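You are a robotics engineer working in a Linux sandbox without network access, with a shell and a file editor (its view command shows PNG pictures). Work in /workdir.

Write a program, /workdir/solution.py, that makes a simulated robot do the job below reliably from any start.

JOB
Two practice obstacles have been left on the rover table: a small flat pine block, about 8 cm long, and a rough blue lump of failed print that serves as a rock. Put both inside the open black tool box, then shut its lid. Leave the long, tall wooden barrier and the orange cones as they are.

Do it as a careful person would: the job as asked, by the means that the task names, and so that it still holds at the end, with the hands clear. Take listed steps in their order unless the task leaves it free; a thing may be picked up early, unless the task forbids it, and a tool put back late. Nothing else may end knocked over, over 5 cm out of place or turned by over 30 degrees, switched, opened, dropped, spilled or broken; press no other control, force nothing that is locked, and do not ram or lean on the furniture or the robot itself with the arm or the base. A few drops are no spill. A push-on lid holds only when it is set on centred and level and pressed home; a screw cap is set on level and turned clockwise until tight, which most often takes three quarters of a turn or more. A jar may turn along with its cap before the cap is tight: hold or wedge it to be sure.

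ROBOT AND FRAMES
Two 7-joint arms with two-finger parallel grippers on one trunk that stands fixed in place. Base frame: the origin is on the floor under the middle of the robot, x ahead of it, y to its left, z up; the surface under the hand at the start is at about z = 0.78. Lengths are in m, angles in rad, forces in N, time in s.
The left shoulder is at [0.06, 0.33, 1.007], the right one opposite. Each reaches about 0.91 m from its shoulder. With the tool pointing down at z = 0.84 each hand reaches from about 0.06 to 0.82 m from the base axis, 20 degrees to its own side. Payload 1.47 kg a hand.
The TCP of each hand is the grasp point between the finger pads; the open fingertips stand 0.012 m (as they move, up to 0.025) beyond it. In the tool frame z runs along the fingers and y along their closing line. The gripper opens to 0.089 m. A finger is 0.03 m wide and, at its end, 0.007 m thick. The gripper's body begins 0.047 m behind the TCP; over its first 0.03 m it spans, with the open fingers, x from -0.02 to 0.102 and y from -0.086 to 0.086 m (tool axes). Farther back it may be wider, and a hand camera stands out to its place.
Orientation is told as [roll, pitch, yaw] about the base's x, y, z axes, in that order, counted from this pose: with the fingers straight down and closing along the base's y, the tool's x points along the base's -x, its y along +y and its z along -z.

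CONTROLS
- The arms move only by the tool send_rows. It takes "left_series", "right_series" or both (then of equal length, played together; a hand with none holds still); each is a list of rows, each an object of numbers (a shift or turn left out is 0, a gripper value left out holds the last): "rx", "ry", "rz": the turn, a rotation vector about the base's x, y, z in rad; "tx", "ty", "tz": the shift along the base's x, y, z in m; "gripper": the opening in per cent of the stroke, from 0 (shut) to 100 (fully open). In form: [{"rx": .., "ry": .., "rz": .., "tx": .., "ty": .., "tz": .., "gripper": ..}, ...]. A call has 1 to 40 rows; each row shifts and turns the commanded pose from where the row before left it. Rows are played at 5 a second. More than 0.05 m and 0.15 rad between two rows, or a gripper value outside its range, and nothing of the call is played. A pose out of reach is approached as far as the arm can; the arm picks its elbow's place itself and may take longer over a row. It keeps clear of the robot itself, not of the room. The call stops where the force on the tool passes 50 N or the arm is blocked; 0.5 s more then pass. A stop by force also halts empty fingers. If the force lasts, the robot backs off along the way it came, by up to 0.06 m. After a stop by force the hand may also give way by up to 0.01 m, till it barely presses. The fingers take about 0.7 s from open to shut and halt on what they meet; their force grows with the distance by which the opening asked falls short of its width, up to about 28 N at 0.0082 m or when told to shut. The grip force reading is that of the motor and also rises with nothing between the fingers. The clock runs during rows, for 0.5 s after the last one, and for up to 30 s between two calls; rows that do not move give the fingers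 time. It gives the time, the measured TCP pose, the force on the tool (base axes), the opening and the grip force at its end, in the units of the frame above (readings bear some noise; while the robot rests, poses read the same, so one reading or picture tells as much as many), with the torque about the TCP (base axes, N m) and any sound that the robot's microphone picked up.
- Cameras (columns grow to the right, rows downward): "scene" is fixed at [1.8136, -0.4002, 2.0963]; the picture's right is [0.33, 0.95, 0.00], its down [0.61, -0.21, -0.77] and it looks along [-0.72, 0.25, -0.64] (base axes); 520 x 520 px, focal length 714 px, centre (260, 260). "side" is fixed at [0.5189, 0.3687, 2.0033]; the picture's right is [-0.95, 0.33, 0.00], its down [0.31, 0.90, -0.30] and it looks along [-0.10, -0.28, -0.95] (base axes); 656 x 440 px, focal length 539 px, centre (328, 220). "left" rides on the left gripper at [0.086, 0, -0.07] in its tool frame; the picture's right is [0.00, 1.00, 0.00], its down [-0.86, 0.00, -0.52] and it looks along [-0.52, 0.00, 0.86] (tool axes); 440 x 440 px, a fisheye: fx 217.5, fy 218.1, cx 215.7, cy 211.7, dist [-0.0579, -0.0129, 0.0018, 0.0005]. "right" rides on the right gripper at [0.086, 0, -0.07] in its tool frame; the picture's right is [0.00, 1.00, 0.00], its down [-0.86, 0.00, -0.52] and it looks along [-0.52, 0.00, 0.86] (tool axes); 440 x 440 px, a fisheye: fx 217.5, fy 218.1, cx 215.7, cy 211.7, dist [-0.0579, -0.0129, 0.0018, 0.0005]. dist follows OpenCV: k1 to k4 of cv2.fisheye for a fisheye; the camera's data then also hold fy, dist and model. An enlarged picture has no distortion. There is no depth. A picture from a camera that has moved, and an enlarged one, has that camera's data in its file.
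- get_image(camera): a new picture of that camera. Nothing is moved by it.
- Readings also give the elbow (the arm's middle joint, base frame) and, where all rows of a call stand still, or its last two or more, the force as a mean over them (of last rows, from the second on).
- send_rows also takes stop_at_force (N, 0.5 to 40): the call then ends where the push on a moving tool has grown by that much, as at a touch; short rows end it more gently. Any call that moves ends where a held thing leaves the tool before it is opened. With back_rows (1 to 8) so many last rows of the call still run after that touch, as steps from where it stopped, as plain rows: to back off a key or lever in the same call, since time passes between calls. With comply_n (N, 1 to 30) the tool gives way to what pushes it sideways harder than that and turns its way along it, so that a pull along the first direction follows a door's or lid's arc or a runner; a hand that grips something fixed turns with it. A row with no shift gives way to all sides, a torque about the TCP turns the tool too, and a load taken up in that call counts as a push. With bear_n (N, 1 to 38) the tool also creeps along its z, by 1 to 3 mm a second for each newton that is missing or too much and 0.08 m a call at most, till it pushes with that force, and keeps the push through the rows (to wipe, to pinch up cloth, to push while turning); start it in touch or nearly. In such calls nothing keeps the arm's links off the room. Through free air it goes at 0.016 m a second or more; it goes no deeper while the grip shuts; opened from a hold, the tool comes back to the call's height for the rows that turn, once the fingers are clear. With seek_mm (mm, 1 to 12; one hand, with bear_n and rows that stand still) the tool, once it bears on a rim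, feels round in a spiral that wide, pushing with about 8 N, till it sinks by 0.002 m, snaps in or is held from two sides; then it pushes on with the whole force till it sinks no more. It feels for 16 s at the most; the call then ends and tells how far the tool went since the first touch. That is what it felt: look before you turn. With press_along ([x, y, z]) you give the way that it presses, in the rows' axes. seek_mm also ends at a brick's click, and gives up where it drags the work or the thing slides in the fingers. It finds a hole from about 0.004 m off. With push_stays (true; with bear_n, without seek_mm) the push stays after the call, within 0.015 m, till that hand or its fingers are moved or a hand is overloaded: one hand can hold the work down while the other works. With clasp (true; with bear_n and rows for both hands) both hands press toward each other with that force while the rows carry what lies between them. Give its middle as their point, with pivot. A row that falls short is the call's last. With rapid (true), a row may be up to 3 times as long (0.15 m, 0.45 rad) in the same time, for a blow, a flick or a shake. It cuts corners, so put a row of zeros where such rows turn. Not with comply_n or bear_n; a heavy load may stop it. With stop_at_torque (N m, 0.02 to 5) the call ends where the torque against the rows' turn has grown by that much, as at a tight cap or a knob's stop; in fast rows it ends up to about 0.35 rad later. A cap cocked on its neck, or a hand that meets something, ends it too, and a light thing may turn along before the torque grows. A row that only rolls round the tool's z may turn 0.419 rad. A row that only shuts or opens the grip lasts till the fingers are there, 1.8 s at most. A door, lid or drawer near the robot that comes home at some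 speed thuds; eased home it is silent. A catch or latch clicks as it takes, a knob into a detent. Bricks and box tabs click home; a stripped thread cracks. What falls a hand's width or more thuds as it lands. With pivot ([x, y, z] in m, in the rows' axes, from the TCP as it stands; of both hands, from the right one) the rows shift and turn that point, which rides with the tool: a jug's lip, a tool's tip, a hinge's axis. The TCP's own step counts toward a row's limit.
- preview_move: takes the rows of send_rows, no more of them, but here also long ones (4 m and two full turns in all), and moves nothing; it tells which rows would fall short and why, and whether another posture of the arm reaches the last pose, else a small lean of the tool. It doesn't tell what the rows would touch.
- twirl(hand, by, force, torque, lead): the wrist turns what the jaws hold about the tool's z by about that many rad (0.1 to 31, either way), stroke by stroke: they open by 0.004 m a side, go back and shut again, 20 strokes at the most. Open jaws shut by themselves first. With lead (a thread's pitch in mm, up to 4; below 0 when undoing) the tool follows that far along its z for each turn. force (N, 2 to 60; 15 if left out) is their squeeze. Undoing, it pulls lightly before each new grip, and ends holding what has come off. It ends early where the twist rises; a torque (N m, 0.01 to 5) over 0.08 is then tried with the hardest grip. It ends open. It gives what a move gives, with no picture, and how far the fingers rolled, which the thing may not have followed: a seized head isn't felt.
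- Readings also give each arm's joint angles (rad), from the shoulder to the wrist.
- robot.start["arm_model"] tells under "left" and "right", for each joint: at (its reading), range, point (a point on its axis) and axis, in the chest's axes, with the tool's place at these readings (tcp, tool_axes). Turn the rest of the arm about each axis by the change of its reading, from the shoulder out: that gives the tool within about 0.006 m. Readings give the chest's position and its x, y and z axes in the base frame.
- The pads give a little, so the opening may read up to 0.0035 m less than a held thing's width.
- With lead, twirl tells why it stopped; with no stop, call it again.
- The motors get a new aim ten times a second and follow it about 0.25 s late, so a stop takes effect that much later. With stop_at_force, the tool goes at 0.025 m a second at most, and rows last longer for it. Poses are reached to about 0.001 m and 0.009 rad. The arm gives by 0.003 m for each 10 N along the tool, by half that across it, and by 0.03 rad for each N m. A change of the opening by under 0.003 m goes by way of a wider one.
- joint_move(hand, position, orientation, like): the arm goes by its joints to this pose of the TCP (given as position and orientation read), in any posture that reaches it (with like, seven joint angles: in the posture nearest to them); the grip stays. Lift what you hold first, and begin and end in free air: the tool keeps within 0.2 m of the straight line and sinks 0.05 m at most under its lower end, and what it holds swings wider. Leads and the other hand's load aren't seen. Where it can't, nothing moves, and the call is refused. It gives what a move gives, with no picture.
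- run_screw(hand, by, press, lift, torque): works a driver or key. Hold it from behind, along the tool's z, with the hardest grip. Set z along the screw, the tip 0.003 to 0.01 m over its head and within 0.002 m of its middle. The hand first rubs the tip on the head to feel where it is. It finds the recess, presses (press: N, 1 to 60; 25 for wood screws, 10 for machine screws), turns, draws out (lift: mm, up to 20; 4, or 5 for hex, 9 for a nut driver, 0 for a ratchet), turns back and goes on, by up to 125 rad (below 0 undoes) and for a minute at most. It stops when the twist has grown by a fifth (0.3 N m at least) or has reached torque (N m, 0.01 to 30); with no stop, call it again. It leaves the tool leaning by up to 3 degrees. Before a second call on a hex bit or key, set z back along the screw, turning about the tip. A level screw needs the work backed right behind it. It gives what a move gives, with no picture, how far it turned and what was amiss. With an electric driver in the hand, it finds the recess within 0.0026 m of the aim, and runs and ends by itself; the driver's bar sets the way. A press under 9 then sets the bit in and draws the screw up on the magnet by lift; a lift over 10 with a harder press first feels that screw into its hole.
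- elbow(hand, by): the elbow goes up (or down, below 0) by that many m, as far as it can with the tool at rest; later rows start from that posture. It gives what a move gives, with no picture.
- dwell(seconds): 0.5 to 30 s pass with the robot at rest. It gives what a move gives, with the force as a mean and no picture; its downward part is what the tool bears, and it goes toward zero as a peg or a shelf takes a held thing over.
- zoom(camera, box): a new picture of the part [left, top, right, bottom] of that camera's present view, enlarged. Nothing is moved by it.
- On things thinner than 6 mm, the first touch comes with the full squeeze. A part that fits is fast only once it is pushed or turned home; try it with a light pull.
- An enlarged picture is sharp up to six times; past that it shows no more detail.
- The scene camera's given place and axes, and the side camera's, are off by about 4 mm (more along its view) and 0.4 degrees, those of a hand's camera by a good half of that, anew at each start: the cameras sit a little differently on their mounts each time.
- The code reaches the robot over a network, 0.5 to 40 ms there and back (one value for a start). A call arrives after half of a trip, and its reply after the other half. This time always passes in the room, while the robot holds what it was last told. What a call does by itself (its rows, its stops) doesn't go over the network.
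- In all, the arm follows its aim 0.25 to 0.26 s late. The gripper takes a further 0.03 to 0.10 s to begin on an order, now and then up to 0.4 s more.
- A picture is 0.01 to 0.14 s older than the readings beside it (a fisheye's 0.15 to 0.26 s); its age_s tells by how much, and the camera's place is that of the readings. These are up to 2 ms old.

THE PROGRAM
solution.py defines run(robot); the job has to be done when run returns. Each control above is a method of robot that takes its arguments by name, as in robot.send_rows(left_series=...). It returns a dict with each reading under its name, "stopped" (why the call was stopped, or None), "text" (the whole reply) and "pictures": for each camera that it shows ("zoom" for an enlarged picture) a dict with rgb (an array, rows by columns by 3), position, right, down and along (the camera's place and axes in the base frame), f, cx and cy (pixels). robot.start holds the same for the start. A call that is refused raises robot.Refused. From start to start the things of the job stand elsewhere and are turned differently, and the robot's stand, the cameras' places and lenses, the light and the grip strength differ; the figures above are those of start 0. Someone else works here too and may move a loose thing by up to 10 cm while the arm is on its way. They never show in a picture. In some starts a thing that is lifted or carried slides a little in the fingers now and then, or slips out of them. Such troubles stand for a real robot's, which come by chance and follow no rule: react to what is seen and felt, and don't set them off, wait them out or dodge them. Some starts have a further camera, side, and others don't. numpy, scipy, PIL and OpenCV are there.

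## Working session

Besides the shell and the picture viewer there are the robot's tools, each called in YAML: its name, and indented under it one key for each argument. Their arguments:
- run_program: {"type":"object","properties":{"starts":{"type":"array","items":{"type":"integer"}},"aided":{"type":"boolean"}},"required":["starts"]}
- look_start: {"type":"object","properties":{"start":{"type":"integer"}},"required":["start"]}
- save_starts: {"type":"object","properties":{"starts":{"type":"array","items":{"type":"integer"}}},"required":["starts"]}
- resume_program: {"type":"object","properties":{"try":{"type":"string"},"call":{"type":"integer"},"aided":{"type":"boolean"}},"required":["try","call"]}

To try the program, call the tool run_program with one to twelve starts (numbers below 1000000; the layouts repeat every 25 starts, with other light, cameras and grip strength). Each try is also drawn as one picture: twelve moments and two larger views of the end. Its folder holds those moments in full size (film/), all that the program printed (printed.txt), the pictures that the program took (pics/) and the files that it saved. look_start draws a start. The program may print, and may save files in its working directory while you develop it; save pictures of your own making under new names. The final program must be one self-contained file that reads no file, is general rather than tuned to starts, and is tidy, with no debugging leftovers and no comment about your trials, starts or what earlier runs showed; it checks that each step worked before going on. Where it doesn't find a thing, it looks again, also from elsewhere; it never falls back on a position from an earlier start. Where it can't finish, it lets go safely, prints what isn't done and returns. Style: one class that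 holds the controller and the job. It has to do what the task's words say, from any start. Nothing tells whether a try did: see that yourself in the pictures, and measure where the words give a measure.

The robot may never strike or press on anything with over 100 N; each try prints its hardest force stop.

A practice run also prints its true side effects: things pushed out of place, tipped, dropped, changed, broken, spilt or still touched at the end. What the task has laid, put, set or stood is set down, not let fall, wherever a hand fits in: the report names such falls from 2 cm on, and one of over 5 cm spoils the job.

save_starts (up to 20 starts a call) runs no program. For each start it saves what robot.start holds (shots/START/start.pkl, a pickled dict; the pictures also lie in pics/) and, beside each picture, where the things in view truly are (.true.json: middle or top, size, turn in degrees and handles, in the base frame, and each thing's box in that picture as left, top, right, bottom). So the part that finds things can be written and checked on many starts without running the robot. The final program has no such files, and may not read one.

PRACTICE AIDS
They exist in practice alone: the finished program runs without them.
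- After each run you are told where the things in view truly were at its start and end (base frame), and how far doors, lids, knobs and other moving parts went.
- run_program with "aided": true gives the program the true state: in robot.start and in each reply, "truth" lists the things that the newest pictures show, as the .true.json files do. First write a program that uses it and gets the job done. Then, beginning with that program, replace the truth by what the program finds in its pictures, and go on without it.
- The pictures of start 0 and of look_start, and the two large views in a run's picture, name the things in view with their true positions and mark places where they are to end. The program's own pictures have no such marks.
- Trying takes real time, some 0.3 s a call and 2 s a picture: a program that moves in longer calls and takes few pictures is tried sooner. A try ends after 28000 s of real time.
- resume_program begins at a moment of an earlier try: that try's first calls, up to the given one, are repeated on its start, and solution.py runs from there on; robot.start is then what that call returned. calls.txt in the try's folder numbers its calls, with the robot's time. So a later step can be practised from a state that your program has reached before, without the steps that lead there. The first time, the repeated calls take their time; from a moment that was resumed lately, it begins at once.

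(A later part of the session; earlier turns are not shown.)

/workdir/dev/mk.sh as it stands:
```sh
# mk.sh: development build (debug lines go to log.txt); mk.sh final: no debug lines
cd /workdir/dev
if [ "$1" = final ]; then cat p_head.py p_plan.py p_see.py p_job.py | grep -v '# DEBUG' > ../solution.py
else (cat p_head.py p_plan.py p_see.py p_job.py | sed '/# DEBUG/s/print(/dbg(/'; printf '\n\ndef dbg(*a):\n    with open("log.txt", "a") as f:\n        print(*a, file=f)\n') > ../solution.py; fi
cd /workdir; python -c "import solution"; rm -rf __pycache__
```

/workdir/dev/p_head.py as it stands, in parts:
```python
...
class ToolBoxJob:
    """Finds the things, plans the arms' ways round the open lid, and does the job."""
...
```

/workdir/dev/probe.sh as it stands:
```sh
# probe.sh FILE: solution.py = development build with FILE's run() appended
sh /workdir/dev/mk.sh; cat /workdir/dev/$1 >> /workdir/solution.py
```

```bash
cd /workdir; for d in runs/041_* runs/040_*; do echo "== $d: $(grep -c 'close .* \[\]$' $d/log.txt) empty close looks; $(grep -c '^  off' $d/log.txt) off"; grep '^  !' $d/log.txt | grep -v "changed by as much as was asked" | cut -c1-170 | head -6; done 2>&1 | cut -c1-175
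```

```text
== runs/041_start62: 0 empty close looks; 0 off
== runs/041_start63: 0 empty close looks; 0 off
  ! 60.5 send_rows stopped in row 9 (right hand): the held thing left the tool; the commanded pose is now the measured one None 0.0887 0.0
  ! 110.9 joint_move  thud 0.0887 0.0294
  ! 112.0 joint_move stopped (right hand): the held thing left the tool; the commanded pose is now the measured one None 0.0887 0.0001
  ! 155.1 send_rows stopped in row 11 (right hand): the held thing left the tool; the commanded pose is now the measured one None 0.0887 0.0001
  ! 318.3 joint_move stopped (right hand): the held thing left the tool; the commanded pose is now the measured one thud 0.0887 0.0
== runs/041_start66: 0 empty close looks; 0 off
== runs/041_start67: 0 empty close looks; 0 off
== runs/041_start68: 0 empty close looks; 0 off
== runs/041_start73: 0 empty close looks; 1 off
== runs/040_start62: 0 empty close looks; 0 off
  ! 209.0 send_rows  click 0.0887 0.0218
== runs/040_start63: 0 empty close looks; 0 off
  ! 227.6 send_rows  click 0.0887 0.0519
== runs/040_start64: 0 empty close looks; 0 off
  ! 161.5 joint_move stopped (right hand): the held thing left the tool; the commanded pose is now the measured one thud 0.0888 0.0
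  ! 247.6 joint_move  thud 0.0888 0.0
  ! 248.3 joint_move stopped (right hand): the held thing left the tool; the commanded pose is now the measured one None 0.0888 0.0
  ! 326.5 joint_move stopped (right hand): the held thing left the tool; the commanded pose is now the measured one thud 0.0888 0.0
  ! 554.2 send_rows  click 0.0888 0.0224
== runs/040_start66: 0 empty close looks; 0 off
  ! 222.2 send_rows  click 0.0222 0.0887
== runs/040_start67: 0 empty close looks; 0 off
  ! 222.6 send_rows  click 0.0218 0.0887
== runs/040_start68: 0 empty close looks; 0 off
  ! 254.6 send_rows  click 0.0221 0.0886
== runs/040_start69: 3 empty close looks; 0 off
== runs/040_start70: 0 empty close looks; 0 off
  ! 69.6 joint_move stopped (right hand): the held thing left the tool; the commanded pose is now the measured one thud 0.0889 0.0002
  ! 285.6 send_rows  click 0.0889 0.022
== runs/040_start71: 0 empty close looks; 0 off
  ! 63.5 send_rows stopped in row 11 (left hand): the held thing left the tool; the commanded pose is now the measured one None 0.0001 0.0887
  ! 264.7 send_rows  click 0.0889 0.0603
== runs/040_start72: 0 empty close looks; 0 off
  ! 143.9 joint_move  thud 0.0885 0.0002
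  ! 144.8 joint_move stopped (right hand): the held thing left the tool; the commanded pose is now the measured one None 0.0885 0.0002
  ! 292.1 send_rows  click 0.0885 0.0599
== runs/040_start73: 0 empty close looks; 0 off
  ! 203.1 send_rows  click 0.0884 0.0219
== runs/040_start74: 0 empty close looks; 1 off
  ! 250.7 send_rows  click 0.0515 0.0888
```

```bash
cd /workdir; mkdir -p dev/old/v26; cp dev/p_*.py dev/old/v26/; cat > dev/pr15.py <<'E'


def run(robot):
    robot.start["pictures"].pop("side", None)
    ToolBoxJob(robot).run()
E
sh dev/probe.sh pr15.py
```

```text
(no output)
```

run_program:
  starts: [69,310004,420015,530017,640000,750001,860002,970003,180005,290006,135007,246008]

```text
start 69: the program ran to its end; ended at 287 s after 188 calls; force stops 0; side effects: none; picture: runs/042_start69/film.png
truly, at the start (base frame, m): pine block middle [0.39, -0.25, 0.789], turned 180.0 degrees; tool box top [0.718, 0.047, 0.784], turned -151.0 degrees; failed print middle [0.453, 0.115, 0.792], turned 3.0 degrees; tool box lid middle [0.803, -0.106, 0.997], turned to 105.0 degrees (shut 0.0, open 105.0)
truly, at the end (base frame, m): pine block middle [0.758, 0.054, 0.793], turned 175.0 degrees; tool box top [0.717, 0.047, 0.784], turned -151.0 degrees; failed print middle [0.641, -0.001, 0.796], turned 0.0 degrees; tool box lid middle [0.717, 0.048, 0.947], turned to -0.0 degrees (shut 0.0, open 105.0); rover power switch middle [0.392, 0.704, 0.836], turned to -12.0 degrees (shut -12.0, open 12.0); rover go button middle [0.45, 0.695, 0.838], slid to -0.0 (shut 0.0, open 0.003); rover right wheel middle [0.357, 0.71, 0.812], turned to 0.0 degrees (shut 0.0, open 360.0); rover mode dial middle [0.425, 0.785, 0.844], turned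 to 0.0 degrees (shut 0.0, open 60.0); rover middle [0.425, 0.739, 0.807], turned 0.0 degrees; marker cone middle [0.42, -0.75, 0.824], turned -95.0 degrees; rover left wheel middle [0.493, 0.71, 0.812], turned to 0.0 degrees (shut 0.0, open 360.0)
truly, parts that move: tool box lid turns from 0 (shut) to 105 (open) degrees: 105 at the start, -0 to 105 on the way, -0 at the end; rover power switch turns from -12 (shut) to 12 (open) degrees: -12 at the start, -12 to -12 on the way, -12 at the end; rover go button slides from 0 (shut) to 3 (open) mm: -0 at the start, -0 to -0 on the way, -0 at the end; rover right wheel turns from 0 (shut) to 360 (open) degrees: 0 at the start, 0 to 0 on the way, 0 at the end; rover mode dial turns from 0 (shut) to 60 (open) degrees: 0 at the start, 0 to 0 on the way, 0 at the end; rover left wheel turns from 0 (shut) to 360 (open) degrees: 0 at the start, 0 to 0 on the way, 0 at the end
The blue lump is not in the fingers; looking for it again.
Both things are in the tool box and its lid is shut.

start 310004: the program ran to its end; ended at 394 s after 258 calls; force stops 0; side effects: none; picture: runs/042_start310004/film.png
truly, at the start (base frame, m): pine block middle [0.34, -0.2, 0.789], turned 180.0 degrees; tool box top [0.711, -0.002, 0.784], turned -10.0 degrees; failed print middle [0.421, 0.294, 0.792], turned 153.0 degrees; tool box lid middle [0.741, 0.17, 0.997], turned to 105.0 degrees (shut 0.0, open 105.0)
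truly, at the end (base frame, m): pine block middle [0.702, 0.003, 0.793], turned -41.0 degrees; tool box top [0.713, 0.007, 0.784], turned -10.0 degrees; failed print middle [0.621, 0.024, 0.796], turned -39.0 degrees; tool box lid middle [0.712, 0.006, 0.947], turned to -0.0 degrees (shut 0.0, open 105.0); rover power switch middle [0.342, 0.754, 0.836], turned to -12.0 degrees (shut -12.0, open 12.0); rover go button middle [0.4, 0.745, 0.838], slid to -0.0 (shut 0.0, open 0.003); marker cone middle [0.37, -0.7, 0.824], turned -95.0 degrees; rover right wheel middle [0.307, 0.76, 0.812], turned to 0.0 degrees (shut 0.0, open 360.0); rover mode dial middle [0.375, 0.835, 0.844], turned to 0.0 degrees (shut 0.0, open 60.0); rover middle [0.375, 0.789, 0.807], turned 0.0 degrees; rover left wheel middle [0.443, 0.76, 0.812], turned to 0.0 degrees (shut 0.0, open 360.0)
truly, parts that move: tool box lid turns from 0 (shut) to 105 (open) degrees: 105 at the start, -0 to 105 on the way, -0 at the end; rover go button slides from 0 (shut) to 3 (open) mm: -0 at the start, -0 to -0 on the way, -0 at the end; rover power switch turns from -12 (shut) to 12 (open) degrees: -12 at the start, -12 to -12 on the way, -12 at the end; rover right wheel turns from 0 (shut) to 360 (open) degrees: 0 at the start, 0 to 0 on the way, 0 at the end; rover mode dial turns from 0 (shut) to 60 (open) degrees: 0 at the start, 0 to 0 on the way, 0 at the end; rover left wheel turns from 0 (shut) to 360 (open) degrees: 0 at the start, 0 to 0 on the way, 0 at the end
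The pine block is not in the fingers; looking for it again.
The pine block is not in the fingers; looking for it again.
The blue lump is not in the fingers; looking for it again.
Both things are in the tool box and its lid is shut.

start 420015: the program ran to its end; ended at 374 s after 238 calls; force stops 0; side effects: none; picture: runs/042_start420015/film.png
truly, at the start (base frame, m): pine block middle [0.39, -0.2, 0.789], turned 180.0 degrees; tool box top [0.722, 0.055, 0.784], turned -155.0 degrees; failed print middle [0.285, 0.277, 0.792], turned -70.0 degrees; tool box lid middle [0.796, -0.103, 0.997], turned to 105.0 degrees (shut 0.0, open 105.0)
truly, at the end (base frame, m): pine block middle [0.773, 0.075, 0.793], turned 172.0 degrees; tool box top [0.721, 0.054, 0.784], turned -154.0 degrees; failed print middle [0.673, 0.01, 0.796], turned 172.0 degrees; tool box lid middle [0.721, 0.055, 0.947], turned to -0.0 degrees (shut 0.0, open 105.0); rover power switch middle [0.392, 0.754, 0.836], turned to -12.0 degrees (shut -12.0, open 12.0); rover go button middle [0.45, 0.745, 0.838], slid to -0.0 (shut 0.0, open 0.003); marker cone middle [0.42, -0.7, 0.824], turned -95.0 degrees; rover right wheel middle [0.357, 0.76, 0.812], turned to 0.0 degrees (shut 0.0, open 360.0); rover mode dial middle [0.425, 0.835, 0.844], turned to 0.0 degrees (shut 0.0, open 60.0); rover middle [0.425, 0.789, 0.807], turned 0.0 degrees
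truly, parts that move: tool box lid turns from 0 (shut) to 105 (open) degrees: 105 at the start, -0 to 105 on the way, -0 at the end; rover power switch turns from -12 (shut) to 12 (open) degrees: -12 at the start, -12 to -12 on the way, -12 at the end; rover go button slides from 0 (shut) to 3 (open) mm: -0 at the start, -0 to -0 on the way, -0 at the end; rover right wheel turns from 0 (shut) to 360 (open) degrees: 0 at the start, 0 to 0 on the way, 0 at the end; rover mode dial turns from 0 (shut) to 60 (open) degrees: 0 at the start, 0 to 0 on the way, 0 at the end; rover left wheel turns from 0 (shut) to 360 (open) degrees: 0 at the start, 0 to 0 on the way, 0 at the end
The pine block is not in the fingers; looking for it again.
The blue lump is not in the fingers; looking for it again.
Both things are in the tool box and its lid is shut.

start 530017: the program ran to its end; ended at 253 s after 175 calls; force stops 0; side effects: none; picture: runs/042_start530017/film.png
truly, at the start (base frame, m): pine block middle [0.34, -0.2, 0.789], turned 180.0 degrees; tool box top [0.642, 0.097, 0.784], turned -15.0 degrees; failed print middle [0.406, 0.337, 0.792], turned -81.0 degrees; tool box lid middle [0.688, 0.265, 0.997], turned to 105.0 degrees (shut 0.0, open 105.0)
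truly, at the end (base frame, m): pine block middle [0.73, 0.077, 0.793], turned 125.0 degrees; tool box top [0.642, 0.099, 0.784], turned -16.0 degrees; failed print middle [0.631, 0.116, 0.796], turned -49.0 degrees; tool box lid middle [0.642, 0.098, 0.947], turned to -0.0 degrees (shut 0.0, open 105.0); rover power switch middle [0.342, 0.754, 0.836], turned to -12.0 degrees (shut -12.0, open 12.0); rover go button middle [0.4, 0.745, 0.838], slid to -0.0 (shut 0.0, open 0.003); marker cone middle [0.37, -0.7, 0.824], turned -95.0 degrees; rover right wheel middle [0.307, 0.76, 0.812], turned to 0.0 degrees (shut 0.0, open 360.0); rover mode dial middle [0.375, 0.835, 0.844], turned to 0.0 degrees (shut 0.0, open 60.0); rover middle [0.375, 0.789, 0.807], turned 0.0 degrees; rover left wheel middle [0.443, 0.76, 0.812], turned to 0.0 degrees (shut 0.0, open 360.0)
truly, parts that move: tool box lid turns from 0 (shut) to 105 (open) degrees: 105 at the start, -0 to 105 on the way, -0 at the end; rover go button slides from 0 (shut) to 3 (open) mm: -0 at the start, -0 to -0 on the way, -0 at the end; rover power switch turns from -12 (shut) to 12 (open) degrees: -12 at the start, -12 to -12 on the way, -12 at the end; rover right wheel turns from 0 (shut) to 360 (open) degrees: 0 at the start, 0 to 0 on the way, 0 at the end; rover mode dial turns from 0 (shut) to 60 (open) degrees: 0 at the start, 0 to 0 on the way, 0 at the end; rover left wheel turns from 0 (shut) to 360 (open) degrees: 0 at the start, 0 to 0 on the way, 0 at the end
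Both things are in the tool box and its lid is shut.

start 640000: the program ran to its end; ended at 446 s after 271 calls; force stops 0; side effects: none; picture: runs/042_start640000/film.png
truly, at the start (base frame, m): pine block middle [0.39, -0.2, 0.789], turned 180.0 degrees; tool box top [0.709, 0.054, 0.784], turned 132.0 degrees; failed print middle [0.342, 0.334, 0.792], turned 178.0 degrees; tool box lid middle [0.578, -0.062, 0.997], turned to 105.0 degrees (shut 0.0, open 105.0)
truly, at the end (base frame, m): pine block middle [0.704, 0.055, 0.793], turned 100.0 degrees; tool box top [0.708, 0.053, 0.784], turned 132.0 degrees; failed print middle [0.652, 0.133, 0.796], turned -15.0 degrees; tool box lid middle [0.709, 0.054, 0.947], turned to -0.0 degrees (shut 0.0, open 105.0); rover power switch middle [0.392, 0.754, 0.836], turned to -12.0 degrees (shut -12.0, open 12.0); rover go button middle [0.45, 0.745, 0.838], slid to -0.0 (shut 0.0, open 0.003); marker cone middle [0.42, -0.7, 0.824], turned -95.0 degrees; rover right wheel middle [0.357, 0.76, 0.812], turned to 0.0 degrees (shut 0.0, open 360.0); rover mode dial middle [0.425, 0.835, 0.844], turned to 0.0 degrees (shut 0.0, open 60.0); rover middle [0.425, 0.789, 0.807], turned 0.0 degrees
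truly, parts that move: tool box lid turns from 0 (shut) to 105 (open) degrees: 105 at the start, -0 to 105 on the way, -0 at the end; rover power switch turns from -12 (shut) to 12 (open) degrees: -12 at the start, -12 to -12 on the way, -12 at the end; rover right wheel turns from 0 (shut) to 360 (open) degrees: 0 at the start, 0 to 0 on the way, 0 at the end; rover mode dial turns from 0 (shut) to 60 (open) degrees: 0 at the start, 0 to 0 on the way, 0 at the end; rover go button slides from 0 (shut) to 3 (open) mm: -0 at the start, -0 to -0 on the way, -0 at the end; rover left wheel turns from 0 (shut) to 360 (open) degrees: 0 at the start, 0 to 0 on the way, 0 at the end
The pine block is not in the fingers; looking for it again.
The blue lump is not in the fingers; looking for it again.
Both things are in the tool box and its lid is shut.

start 750001: the program ran to its end; ended at 236 s after 165 calls; force stops 0; side effects: none; picture: runs/042_start750001/film.png
truly, at the start (base frame, m): pine block middle [0.34, -0.25, 0.789], turned -180.0 degrees; tool box top [0.732, -0.008, 0.784], turned 39.0 degrees; failed print middle [0.385, 0.202, 0.792], turned -77.0 degrees; tool box lid middle [0.623, 0.129, 0.997], turned to 105.0 degrees (shut 0.0, open 105.0)
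truly, at the end (base frame, m): pine block middle [0.751, -0.01, 0.793], turned 73.0 degrees; tool box top [0.736, -0.01, 0.784], turned 39.0 degrees; failed print middle [0.664, -0.07, 0.796], turned 69.0 degrees; tool box lid middle [0.736, -0.011, 0.947], turned to -0.0 degrees (shut 0.0, open 105.0); rover power switch middle [0.342, 0.704, 0.836], turned to -12.0 degrees (shut -12.0, open 12.0); rover go button middle [0.4, 0.695, 0.838], slid to -0.0 (shut 0.0, open 0.003); rover right wheel middle [0.307, 0.71, 0.812], turned to 0.0 degrees (shut 0.0, open 360.0); rover mode dial middle [0.375, 0.785, 0.844], turned to 0.0 degrees (shut 0.0, open 60.0); rover middle [0.375, 0.739, 0.807], turned 0.0 degrees; rover left wheel middle [0.443, 0.71, 0.812], turned to 0.0 degrees (shut 0.0, open 360.0); marker cone middle [0.37, -0.75, 0.824], turned -95.0 degrees
truly, parts that move: tool box lid turns from 0 (shut) to 105 (open) degrees: 105 at the start, -0 to 105 on the way, -0 at the end; rover go button slides from 0 (shut) to 3 (open) mm: -0 at the start, -0 to -0 on the way, -0 at the end; rover power switch turns from -12 (shut) to 12 (open) degrees: -12 at the start, -12 to -12 on the way, -12 at the end; rover right wheel turns from 0 (shut) to 360 (open) degrees: 0 at the start, 0 to 0 on the way, 0 at the end; rover left wheel turns from 0 (shut) to 360 (open) degrees: 0 at the start, 0 to 0 on the way, 0 at the end; rover mode dial turns from 0 (shut) to 60 (open) degrees: 0 at the start, 0 to 0 on the way, 0 at the end
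Both things are in the tool box and its lid is shut.

start 860002: the program ran to its end; ended at 332 s after 202 calls; force stops 0; side effects: none; picture: runs/042_start860002/film.png
truly, at the start (base frame, m): pine block middle [0.39, -0.15, 0.789], turned 180.0 degrees; tool box top [0.666, 0.186, 0.784], turned 112.0 degrees; failed print middle [0.28, 0.247, 0.792], turned 156.0 degrees; tool box lid middle [0.504, 0.121, 0.997], turned to 105.0 degrees (shut 0.0, open 105.0)
truly, at the end (base frame, m): pine block middle [0.66, 0.188, 0.793], turned -112.0 degrees; tool box top [0.66, 0.185, 0.784], turned 112.0 degrees; failed print middle [0.614, 0.297, 0.796], turned 83.0 degrees; tool box lid middle [0.661, 0.185, 0.947], turned to -0.0 degrees (shut 0.0, open 105.0); marker cone middle [0.42, -0.65, 0.824], turned -95.0 degrees; rover power switch middle [0.392, 0.804, 0.836], turned to -12.0 degrees (shut -12.0, open 12.0); rover go button middle [0.45, 0.795, 0.838], slid to -0.0 (shut 0.0, open 0.003)
truly, parts that move: tool box lid turns from 0 (shut) to 105 (open) degrees: 105 at the start, -0 to 105 on the way, -0 at the end; rover power switch turns from -12 (shut) to 12 (open) degrees: -12 at the start, -12 to -12 on the way, -12 at the end; rover go button slides from 0 (shut) to 3 (open) mm: -0 at the start, -0 to -0 on the way, -0 at the end; rover right wheel turns from 0 (shut) to 360 (open) degrees: 0 at the start, 0 to 0 on the way, 0 at the end; rover left wheel turns from 0 (shut) to 360 (open) degrees: 0 at the start, 0 to 0 on the way, 0 at the end; rover mode dial turns from 0 (shut) to 60 (open) degrees: 0 at the start, 0 to 0 on the way, 0 at the end
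The pine block is not in the fingers; looking for it again.
Both things are in the tool box and its lid is shut.

start 970003: the program ran to its end; ended at 292 s after 179 calls; force stops 0; side effects: none; picture: runs/042_start970003/film.png
truly, at the start (base frame, m): pine block middle [0.34, -0.2, 0.789], turned 180.0 degrees; tool box top [0.748, 0.037, 0.784], turned 84.0 degrees; failed print middle [0.373, 0.223, 0.792], turned 65.0 degrees; tool box lid middle [0.574, 0.055, 0.997], turned to 105.0 degrees (shut 0.0, open 105.0)
truly, at the end (base frame, m): pine block middle [0.749, -0.041, 0.793], turned 56.0 degrees; tool box top [0.749, 0.037, 0.784], turned 84.0 degrees; failed print middle [0.705, -0.089, 0.796], turned 42.0 degrees; tool box lid middle [0.75, 0.037, 0.947], turned to -0.0 degrees (shut 0.0, open 105.0); rover power switch middle [0.342, 0.754, 0.836], turned to -12.0 degrees (shut -12.0, open 12.0); rover go button middle [0.4, 0.745, 0.838], slid to -0.0 (shut 0.0, open 0.003); marker cone middle [0.37, -0.7, 0.824], turned -95.0 degrees; rover right wheel middle [0.307, 0.76, 0.812], turned to 0.0 degrees (shut 0.0, open 360.0); rover mode dial middle [0.375, 0.835, 0.844], turned to 0.0 degrees (shut 0.0, open 60.0); rover middle [0.375, 0.789, 0.807], turned 0.0 degrees; rover left wheel middle [0.443, 0.76, 0.812], turned to 0.0 degrees (shut 0.0, open 360.0)
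truly, parts that move: tool box lid turns from 0 (shut) to 105 (open) degrees: 105 at the start, -0 to 105 on the way, -0 at the end; rover go button slides from 0 (shut) to 3 (open) mm: -0 at the start, -0 to -0 on the way, -0 at the end; rover power switch turns from -12 (shut) to 12 (open) degrees: -12 at the start, -12 to -12 on the way, -12 at the end; rover right wheel turns from 0 (shut) to 360 (open) degrees: 0 at the start, 0 to 0 on the way, 0 at the end; rover mode dial turns from 0 (shut) to 60 (open) degrees: 0 at the start, 0 to 0 on the way, 0 at the end; rover left wheel turns from 0 (shut) to 360 (open) degrees: 0 at the start, 0 to 0 on the way, 0 at the end
Both things are in the tool box and its lid is shut.

start 180005: the program ran to its end; ended at 240 s after 161 calls; force stops 0; side effects: none; picture: runs/042_start180005/film.png
truly, at the start (base frame, m): pine block middle [0.34, -0.2, 0.789], turned 180.0 degrees; tool box top [0.643, -0.022, 0.784], turned 19.0 degrees; failed print middle [0.302, 0.21, 0.792], turned 7.0 degrees; tool box lid middle [0.586, 0.143, 0.997], turned to 105.0 degrees (shut 0.0, open 105.0)
truly, at the end (base frame, m): pine block middle [0.733, 0.023, 0.793], turned 56.0 degrees; tool box top [0.644, -0.018, 0.784], turned 19.0 degrees; failed print middle [0.569, -0.05, 0.796], turned -9.0 degrees; tool box lid middle [0.645, -0.019, 0.947], turned to -0.0 degrees (shut 0.0, open 105.0); rover power switch middle [0.342, 0.754, 0.836], turned to -12.0 degrees (shut -12.0, open 12.0); rover go button middle [0.4, 0.745, 0.838], slid to -0.0 (shut 0.0, open 0.003); marker cone middle [0.37, -0.7, 0.824], turned -95.0 degrees; rover right wheel middle [0.307, 0.76, 0.812], turned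 to 0.0 degrees (shut 0.0, open 360.0); rover mode dial middle [0.375, 0.835, 0.844], turned to 0.0 degrees (shut 0.0, open 60.0); rover middle [0.375, 0.789, 0.807], turned 0.0 degrees; rover left wheel middle [0.443, 0.76, 0.812], turned to 0.0 degrees (shut 0.0, open 360.0)
truly, parts that move: tool box lid turns from 0 (shut) to 105 (open) degrees: 105 at the start, -0 to 105 on the way, -0 at the end; rover go button slides from 0 (shut) to 3 (open) mm: -0 at the start, -0 to -0 on the way, -0 at the end; rover power switch turns from -12 (shut) to 12 (open) degrees: -12 at the start, -12 to -12 on the way, -12 at the end; rover right wheel turns from 0 (shut) to 360 (open) degrees: 0 at the start, 0 to 0 on the way, 0 at the end; rover mode dial turns from 0 (shut) to 60 (open) degrees: 0 at the start, 0 to 0 on the way, 0 at the end; rover left wheel turns from 0 (shut) to 360 (open) degrees: 0 at the start, 0 to 0 on the way, 0 at the end
Both things are in the tool box and its lid is shut.

start 290006: the program ran to its end; ended at 228 s after 156 calls; force stops 0; side effects: none; picture: runs/042_start290006/film.png
truly, at the start (base frame, m): pine block middle [0.34, -0.2, 0.789], turned 180.0 degrees; tool box top [0.755, 0.032, 0.784], turned 8.0 degrees; failed print middle [0.386, 0.217, 0.792], turned -50.0 degrees; tool box lid middle [0.73, 0.204, 0.997], turned to 105.0 degrees (shut 0.0, open 105.0)
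truly, at the end (base frame, m): pine block middle [0.726, 0.032, 0.793], turned -23.0 degrees; tool box top [0.756, 0.029, 0.784], turned 9.0 degrees; failed print middle [0.643, 0.013, 0.796], turned 40.0 degrees; tool box lid middle [0.757, 0.028, 0.947], turned to -0.0 degrees (shut 0.0, open 105.0); rover power switch middle [0.342, 0.754, 0.836], turned to -12.0 degrees (shut -12.0, open 12.0); rover go button middle [0.4, 0.745, 0.838], slid to -0.0 (shut 0.0, open 0.003); marker cone middle [0.37, -0.7, 0.824], turned -95.0 degrees; rover right wheel middle [0.307, 0.76, 0.812], turned to 0.0 degrees (shut 0.0, open 360.0); rover mode dial middle [0.375, 0.835, 0.844], turned to 0.0 degrees (shut 0.0, open 60.0); rover middle [0.375, 0.789, 0.807], turned 0.0 degrees; rover left wheel middle [0.443, 0.76, 0.812], turned to 0.0 degrees (shut 0.0, open 360.0)
truly, parts that move: tool box lid turns from 0 (shut) to 105 (open) degrees: 105 at the start, -0 to 105 on the way, -0 at the end; rover go button slides from 0 (shut) to 3 (open) mm: -0 at the start, -0 to -0 on the way, -0 at the end; rover power switch turns from -12 (shut) to 12 (open) degrees: -12 at the start, -12 to -12 on the way, -12 at the end; rover right wheel turns from 0 (shut) to 360 (open) degrees: 0 at the start, 0 to 0 on the way, 0 at the end; rover mode dial turns from 0 (shut) to 60 (open) degrees: 0 at the start, 0 to 0 on the way, 0 at the end; rover left wheel turns from 0 (shut) to 360 (open) degrees: 0 at the start, 0 to 0 on the way, 0 at the end
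Both things are in the tool box and its lid is shut.

start 135007: the program ran to its end; ended at 230 s after 158 calls; force stops 0; side effects: none; picture: runs/042_start135007/film.png
truly, at the start (base frame, m): pine block middle [0.34, -0.2, 0.789], turned 180.0 degrees; tool box top [0.677, -0.059, 0.784], turned 161.0 degrees; failed print middle [0.256, 0.287, 0.792], turned 36.0 degrees; tool box lid middle [0.619, -0.224, 0.997], turned to 105.0 degrees (shut 0.0, open 105.0)
truly, at the end (base frame, m): pine block middle [0.674, -0.071, 0.793], turned -167.0 degrees; tool box top [0.678, -0.066, 0.784], turned 159.0 degrees; failed print middle [0.593, -0.046, 0.796], turned 6.0 degrees; tool box lid middle [0.678, -0.065, 0.947], turned to -0.0 degrees (shut 0.0, open 105.0); rover power switch middle [0.342, 0.754, 0.836], turned to -12.0 degrees (shut -12.0, open 12.0); rover go button middle [0.4, 0.745, 0.838], slid to -0.0 (shut 0.0, open 0.003); marker cone middle [0.37, -0.7, 0.824], turned -95.0 degrees; rover middle [0.375, 0.789, 0.807], turned 0.0 degrees; rover left wheel middle [0.443, 0.76, 0.812], turned to 0.0 degrees (shut 0.0, open 360.0)
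truly, parts that move: tool box lid turns from 0 (shut) to 105 (open) degrees: 105 at the start, -0 to 105 on the way, -0 at the end; rover go button slides from 0 (shut) to 3 (open) mm: -0 at the start, -0 to -0 on the way, -0 at the end; rover power switch turns from -12 (shut) to 12 (open) degrees: -12 at the start, -12 to -12 on the way, -12 at the end; rover right wheel turns from 0 (shut) to 360 (open) degrees: 0 at the start, 0 to 0 on the way, 0 at the end; rover mode dial turns from 0 (shut) to 60 (open) degrees: 0 at the start, 0 to 0 on the way, 0 at the end; rover left wheel turns from 0 (shut) to 360 (open) degrees: 0 at the start, 0 to 0 on the way, 0 at the end
Both things are in the tool box and its lid is shut.

start 246008: the program ran to its end; ended at 560 s after 348 calls; force stops 0; side effects: none; picture: runs/042_start246008/film.png
truly, at the start (base frame, m): pine block middle [0.39, -0.25, 0.789], turned 180.0 degrees; tool box top [0.751, 0.042, 0.784], turned 105.0 degrees; failed print middle [0.271, 0.303, 0.792], turned -175.0 degrees; tool box lid middle [0.583, -0.005, 0.997], turned to 105.0 degrees (shut 0.0, open 105.0)
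truly, at the end (base frame, m): pine block middle [0.728, 0.121, 0.793], turned 138.0 degrees; tool box top [0.754, 0.042, 0.784], turned 105.0 degrees; failed print middle [0.781, 0.155, 0.796], turned -59.0 degrees; tool box lid middle [0.755, 0.042, 0.947], turned to -0.0 degrees (shut 0.0, open 105.0); rover power switch middle [0.392, 0.704, 0.836], turned to -12.0 degrees (shut -12.0, open 12.0); rover go button middle [0.45, 0.695, 0.838], slid to -0.0 (shut 0.0, open 0.003); rover right wheel middle [0.357, 0.71, 0.812], turned to 0.0 degrees (shut 0.0, open 360.0); rover mode dial middle [0.425, 0.785, 0.844], turned to 0.0 degrees (shut 0.0, open 60.0); rover middle [0.425, 0.739, 0.807], turned 0.0 degrees; marker cone middle [0.42, -0.75, 0.824], turned -95.0 degrees; rover left wheel middle [0.493, 0.71, 0.812], turned to 0.0 degrees (shut 0.0, open 360.0)
truly, parts that move: tool box lid turns from 0 (shut) to 105 (open) degrees: 105 at the start, -0 to 105 on the way, -0 at the end; rover power switch turns from -12 (shut) to 12 (open) degrees: -12 at the start, -12 to -12 on the way, -12 at the end; rover go button slides from 0 (shut) to 3 (open) mm: -0 at the start, -0 to -0 on the way, -0 at the end; rover right wheel turns from 0 (shut) to 360 (open) degrees: 0 at the start, 0 to 0 on the way, 0 at the end; rover mode dial turns from 0 (shut) to 60 (open) degrees: 0 at the start, 0 to 0 on the way, 0 at the end; rover left wheel turns from 0 (shut) to 360 (open) degrees: 0 at the start, 0 to 0 on the way, 0 at the end
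The pine block is not in the fingers; looking for it again.
The pine block is not in the fingers; looking for it again.
The pine block is not in the fingers; looking for it again.
The pine block is not in the fingers; looking for it again.
The blue lump is not in the fingers; looking for it again.
Both things are in the tool box and its lid is shut.
```

```bash
cd /workdir; grep "^close pine" runs/042_start69/log.txt | head -5; for d in runs/042_*; do echo "${d##*start}: empty $(grep -c 'close .* \[\]$' $d/log.txt), off $(grep -c '^  off' $d/log.txt), left-tool $(grep -c 'left the tool' $d/log.txt), lost $(grep -c 'not in the fingers' $d/printed.txt), other stops: $(grep '^  !' $d/log.txt | grep -v "changed by as much as was asked\|left the tool\| click \| thud " | wc -l), touches $(grep -c 'changed by as much' $d/log.txt)"; done; grep -h -B3 -A3 'close .* \[\]$' runs/042_*/log.txt | grep -v "^route\|^box" | cut -c1-200 | head -30; sh dev/mk.sh final; grep -c DEBUG solution.py; awk 'length>120' solution.py | wc -l; tail -4 solution.py; md5sum solution.py
```

```text
close pine block [([0.389, -0.2495], 0, [0.084, 0.054])]
close pine block [([0.3855, -0.249], 0, [0.085, 0.056])]
close pine block [([0.7575, 0.0561], -5, [0.089, 0.059])]
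135007: empty 0, off 0, left-tool 0, lost 0, other stops: 0, touches 2
180005: empty 0, off 0, left-tool 0, lost 0, other stops: 0, touches 2
246008: empty 0, off 1, left-tool 5, lost 5, other stops: 0, touches 2
290006: empty 0, off 0, left-tool 0, lost 0, other stops: 0, touches 2
310004: empty 0, off 0, left-tool 3, lost 3, other stops: 0, touches 2
420015: empty 0, off 0, left-tool 1, lost 2, other stops: 0, touches 2
530017: empty 0, off 0, left-tool 0, lost 0, other stops: 0, touches 2
640000: empty 0, off 1, left-tool 2, lost 2, other stops: 0, touches 2
69: empty 0, off 0, left-tool 0, lost 1, other stops: 0, touches 2
750001: empty 0, off 0, left-tool 0, lost 0, other stops: 0, touches 2
860002: empty 0, off 0, left-tool 0, lost 1, other stops: 0, touches 2
970003: empty 0, off 0, left-tool 0, lost 0, other stops: 0, touches 2
0
0


def run(robot):
    ToolBoxJob(robot).run()
00a29047592eeb01663bcac7d66c165d  solution.py
```

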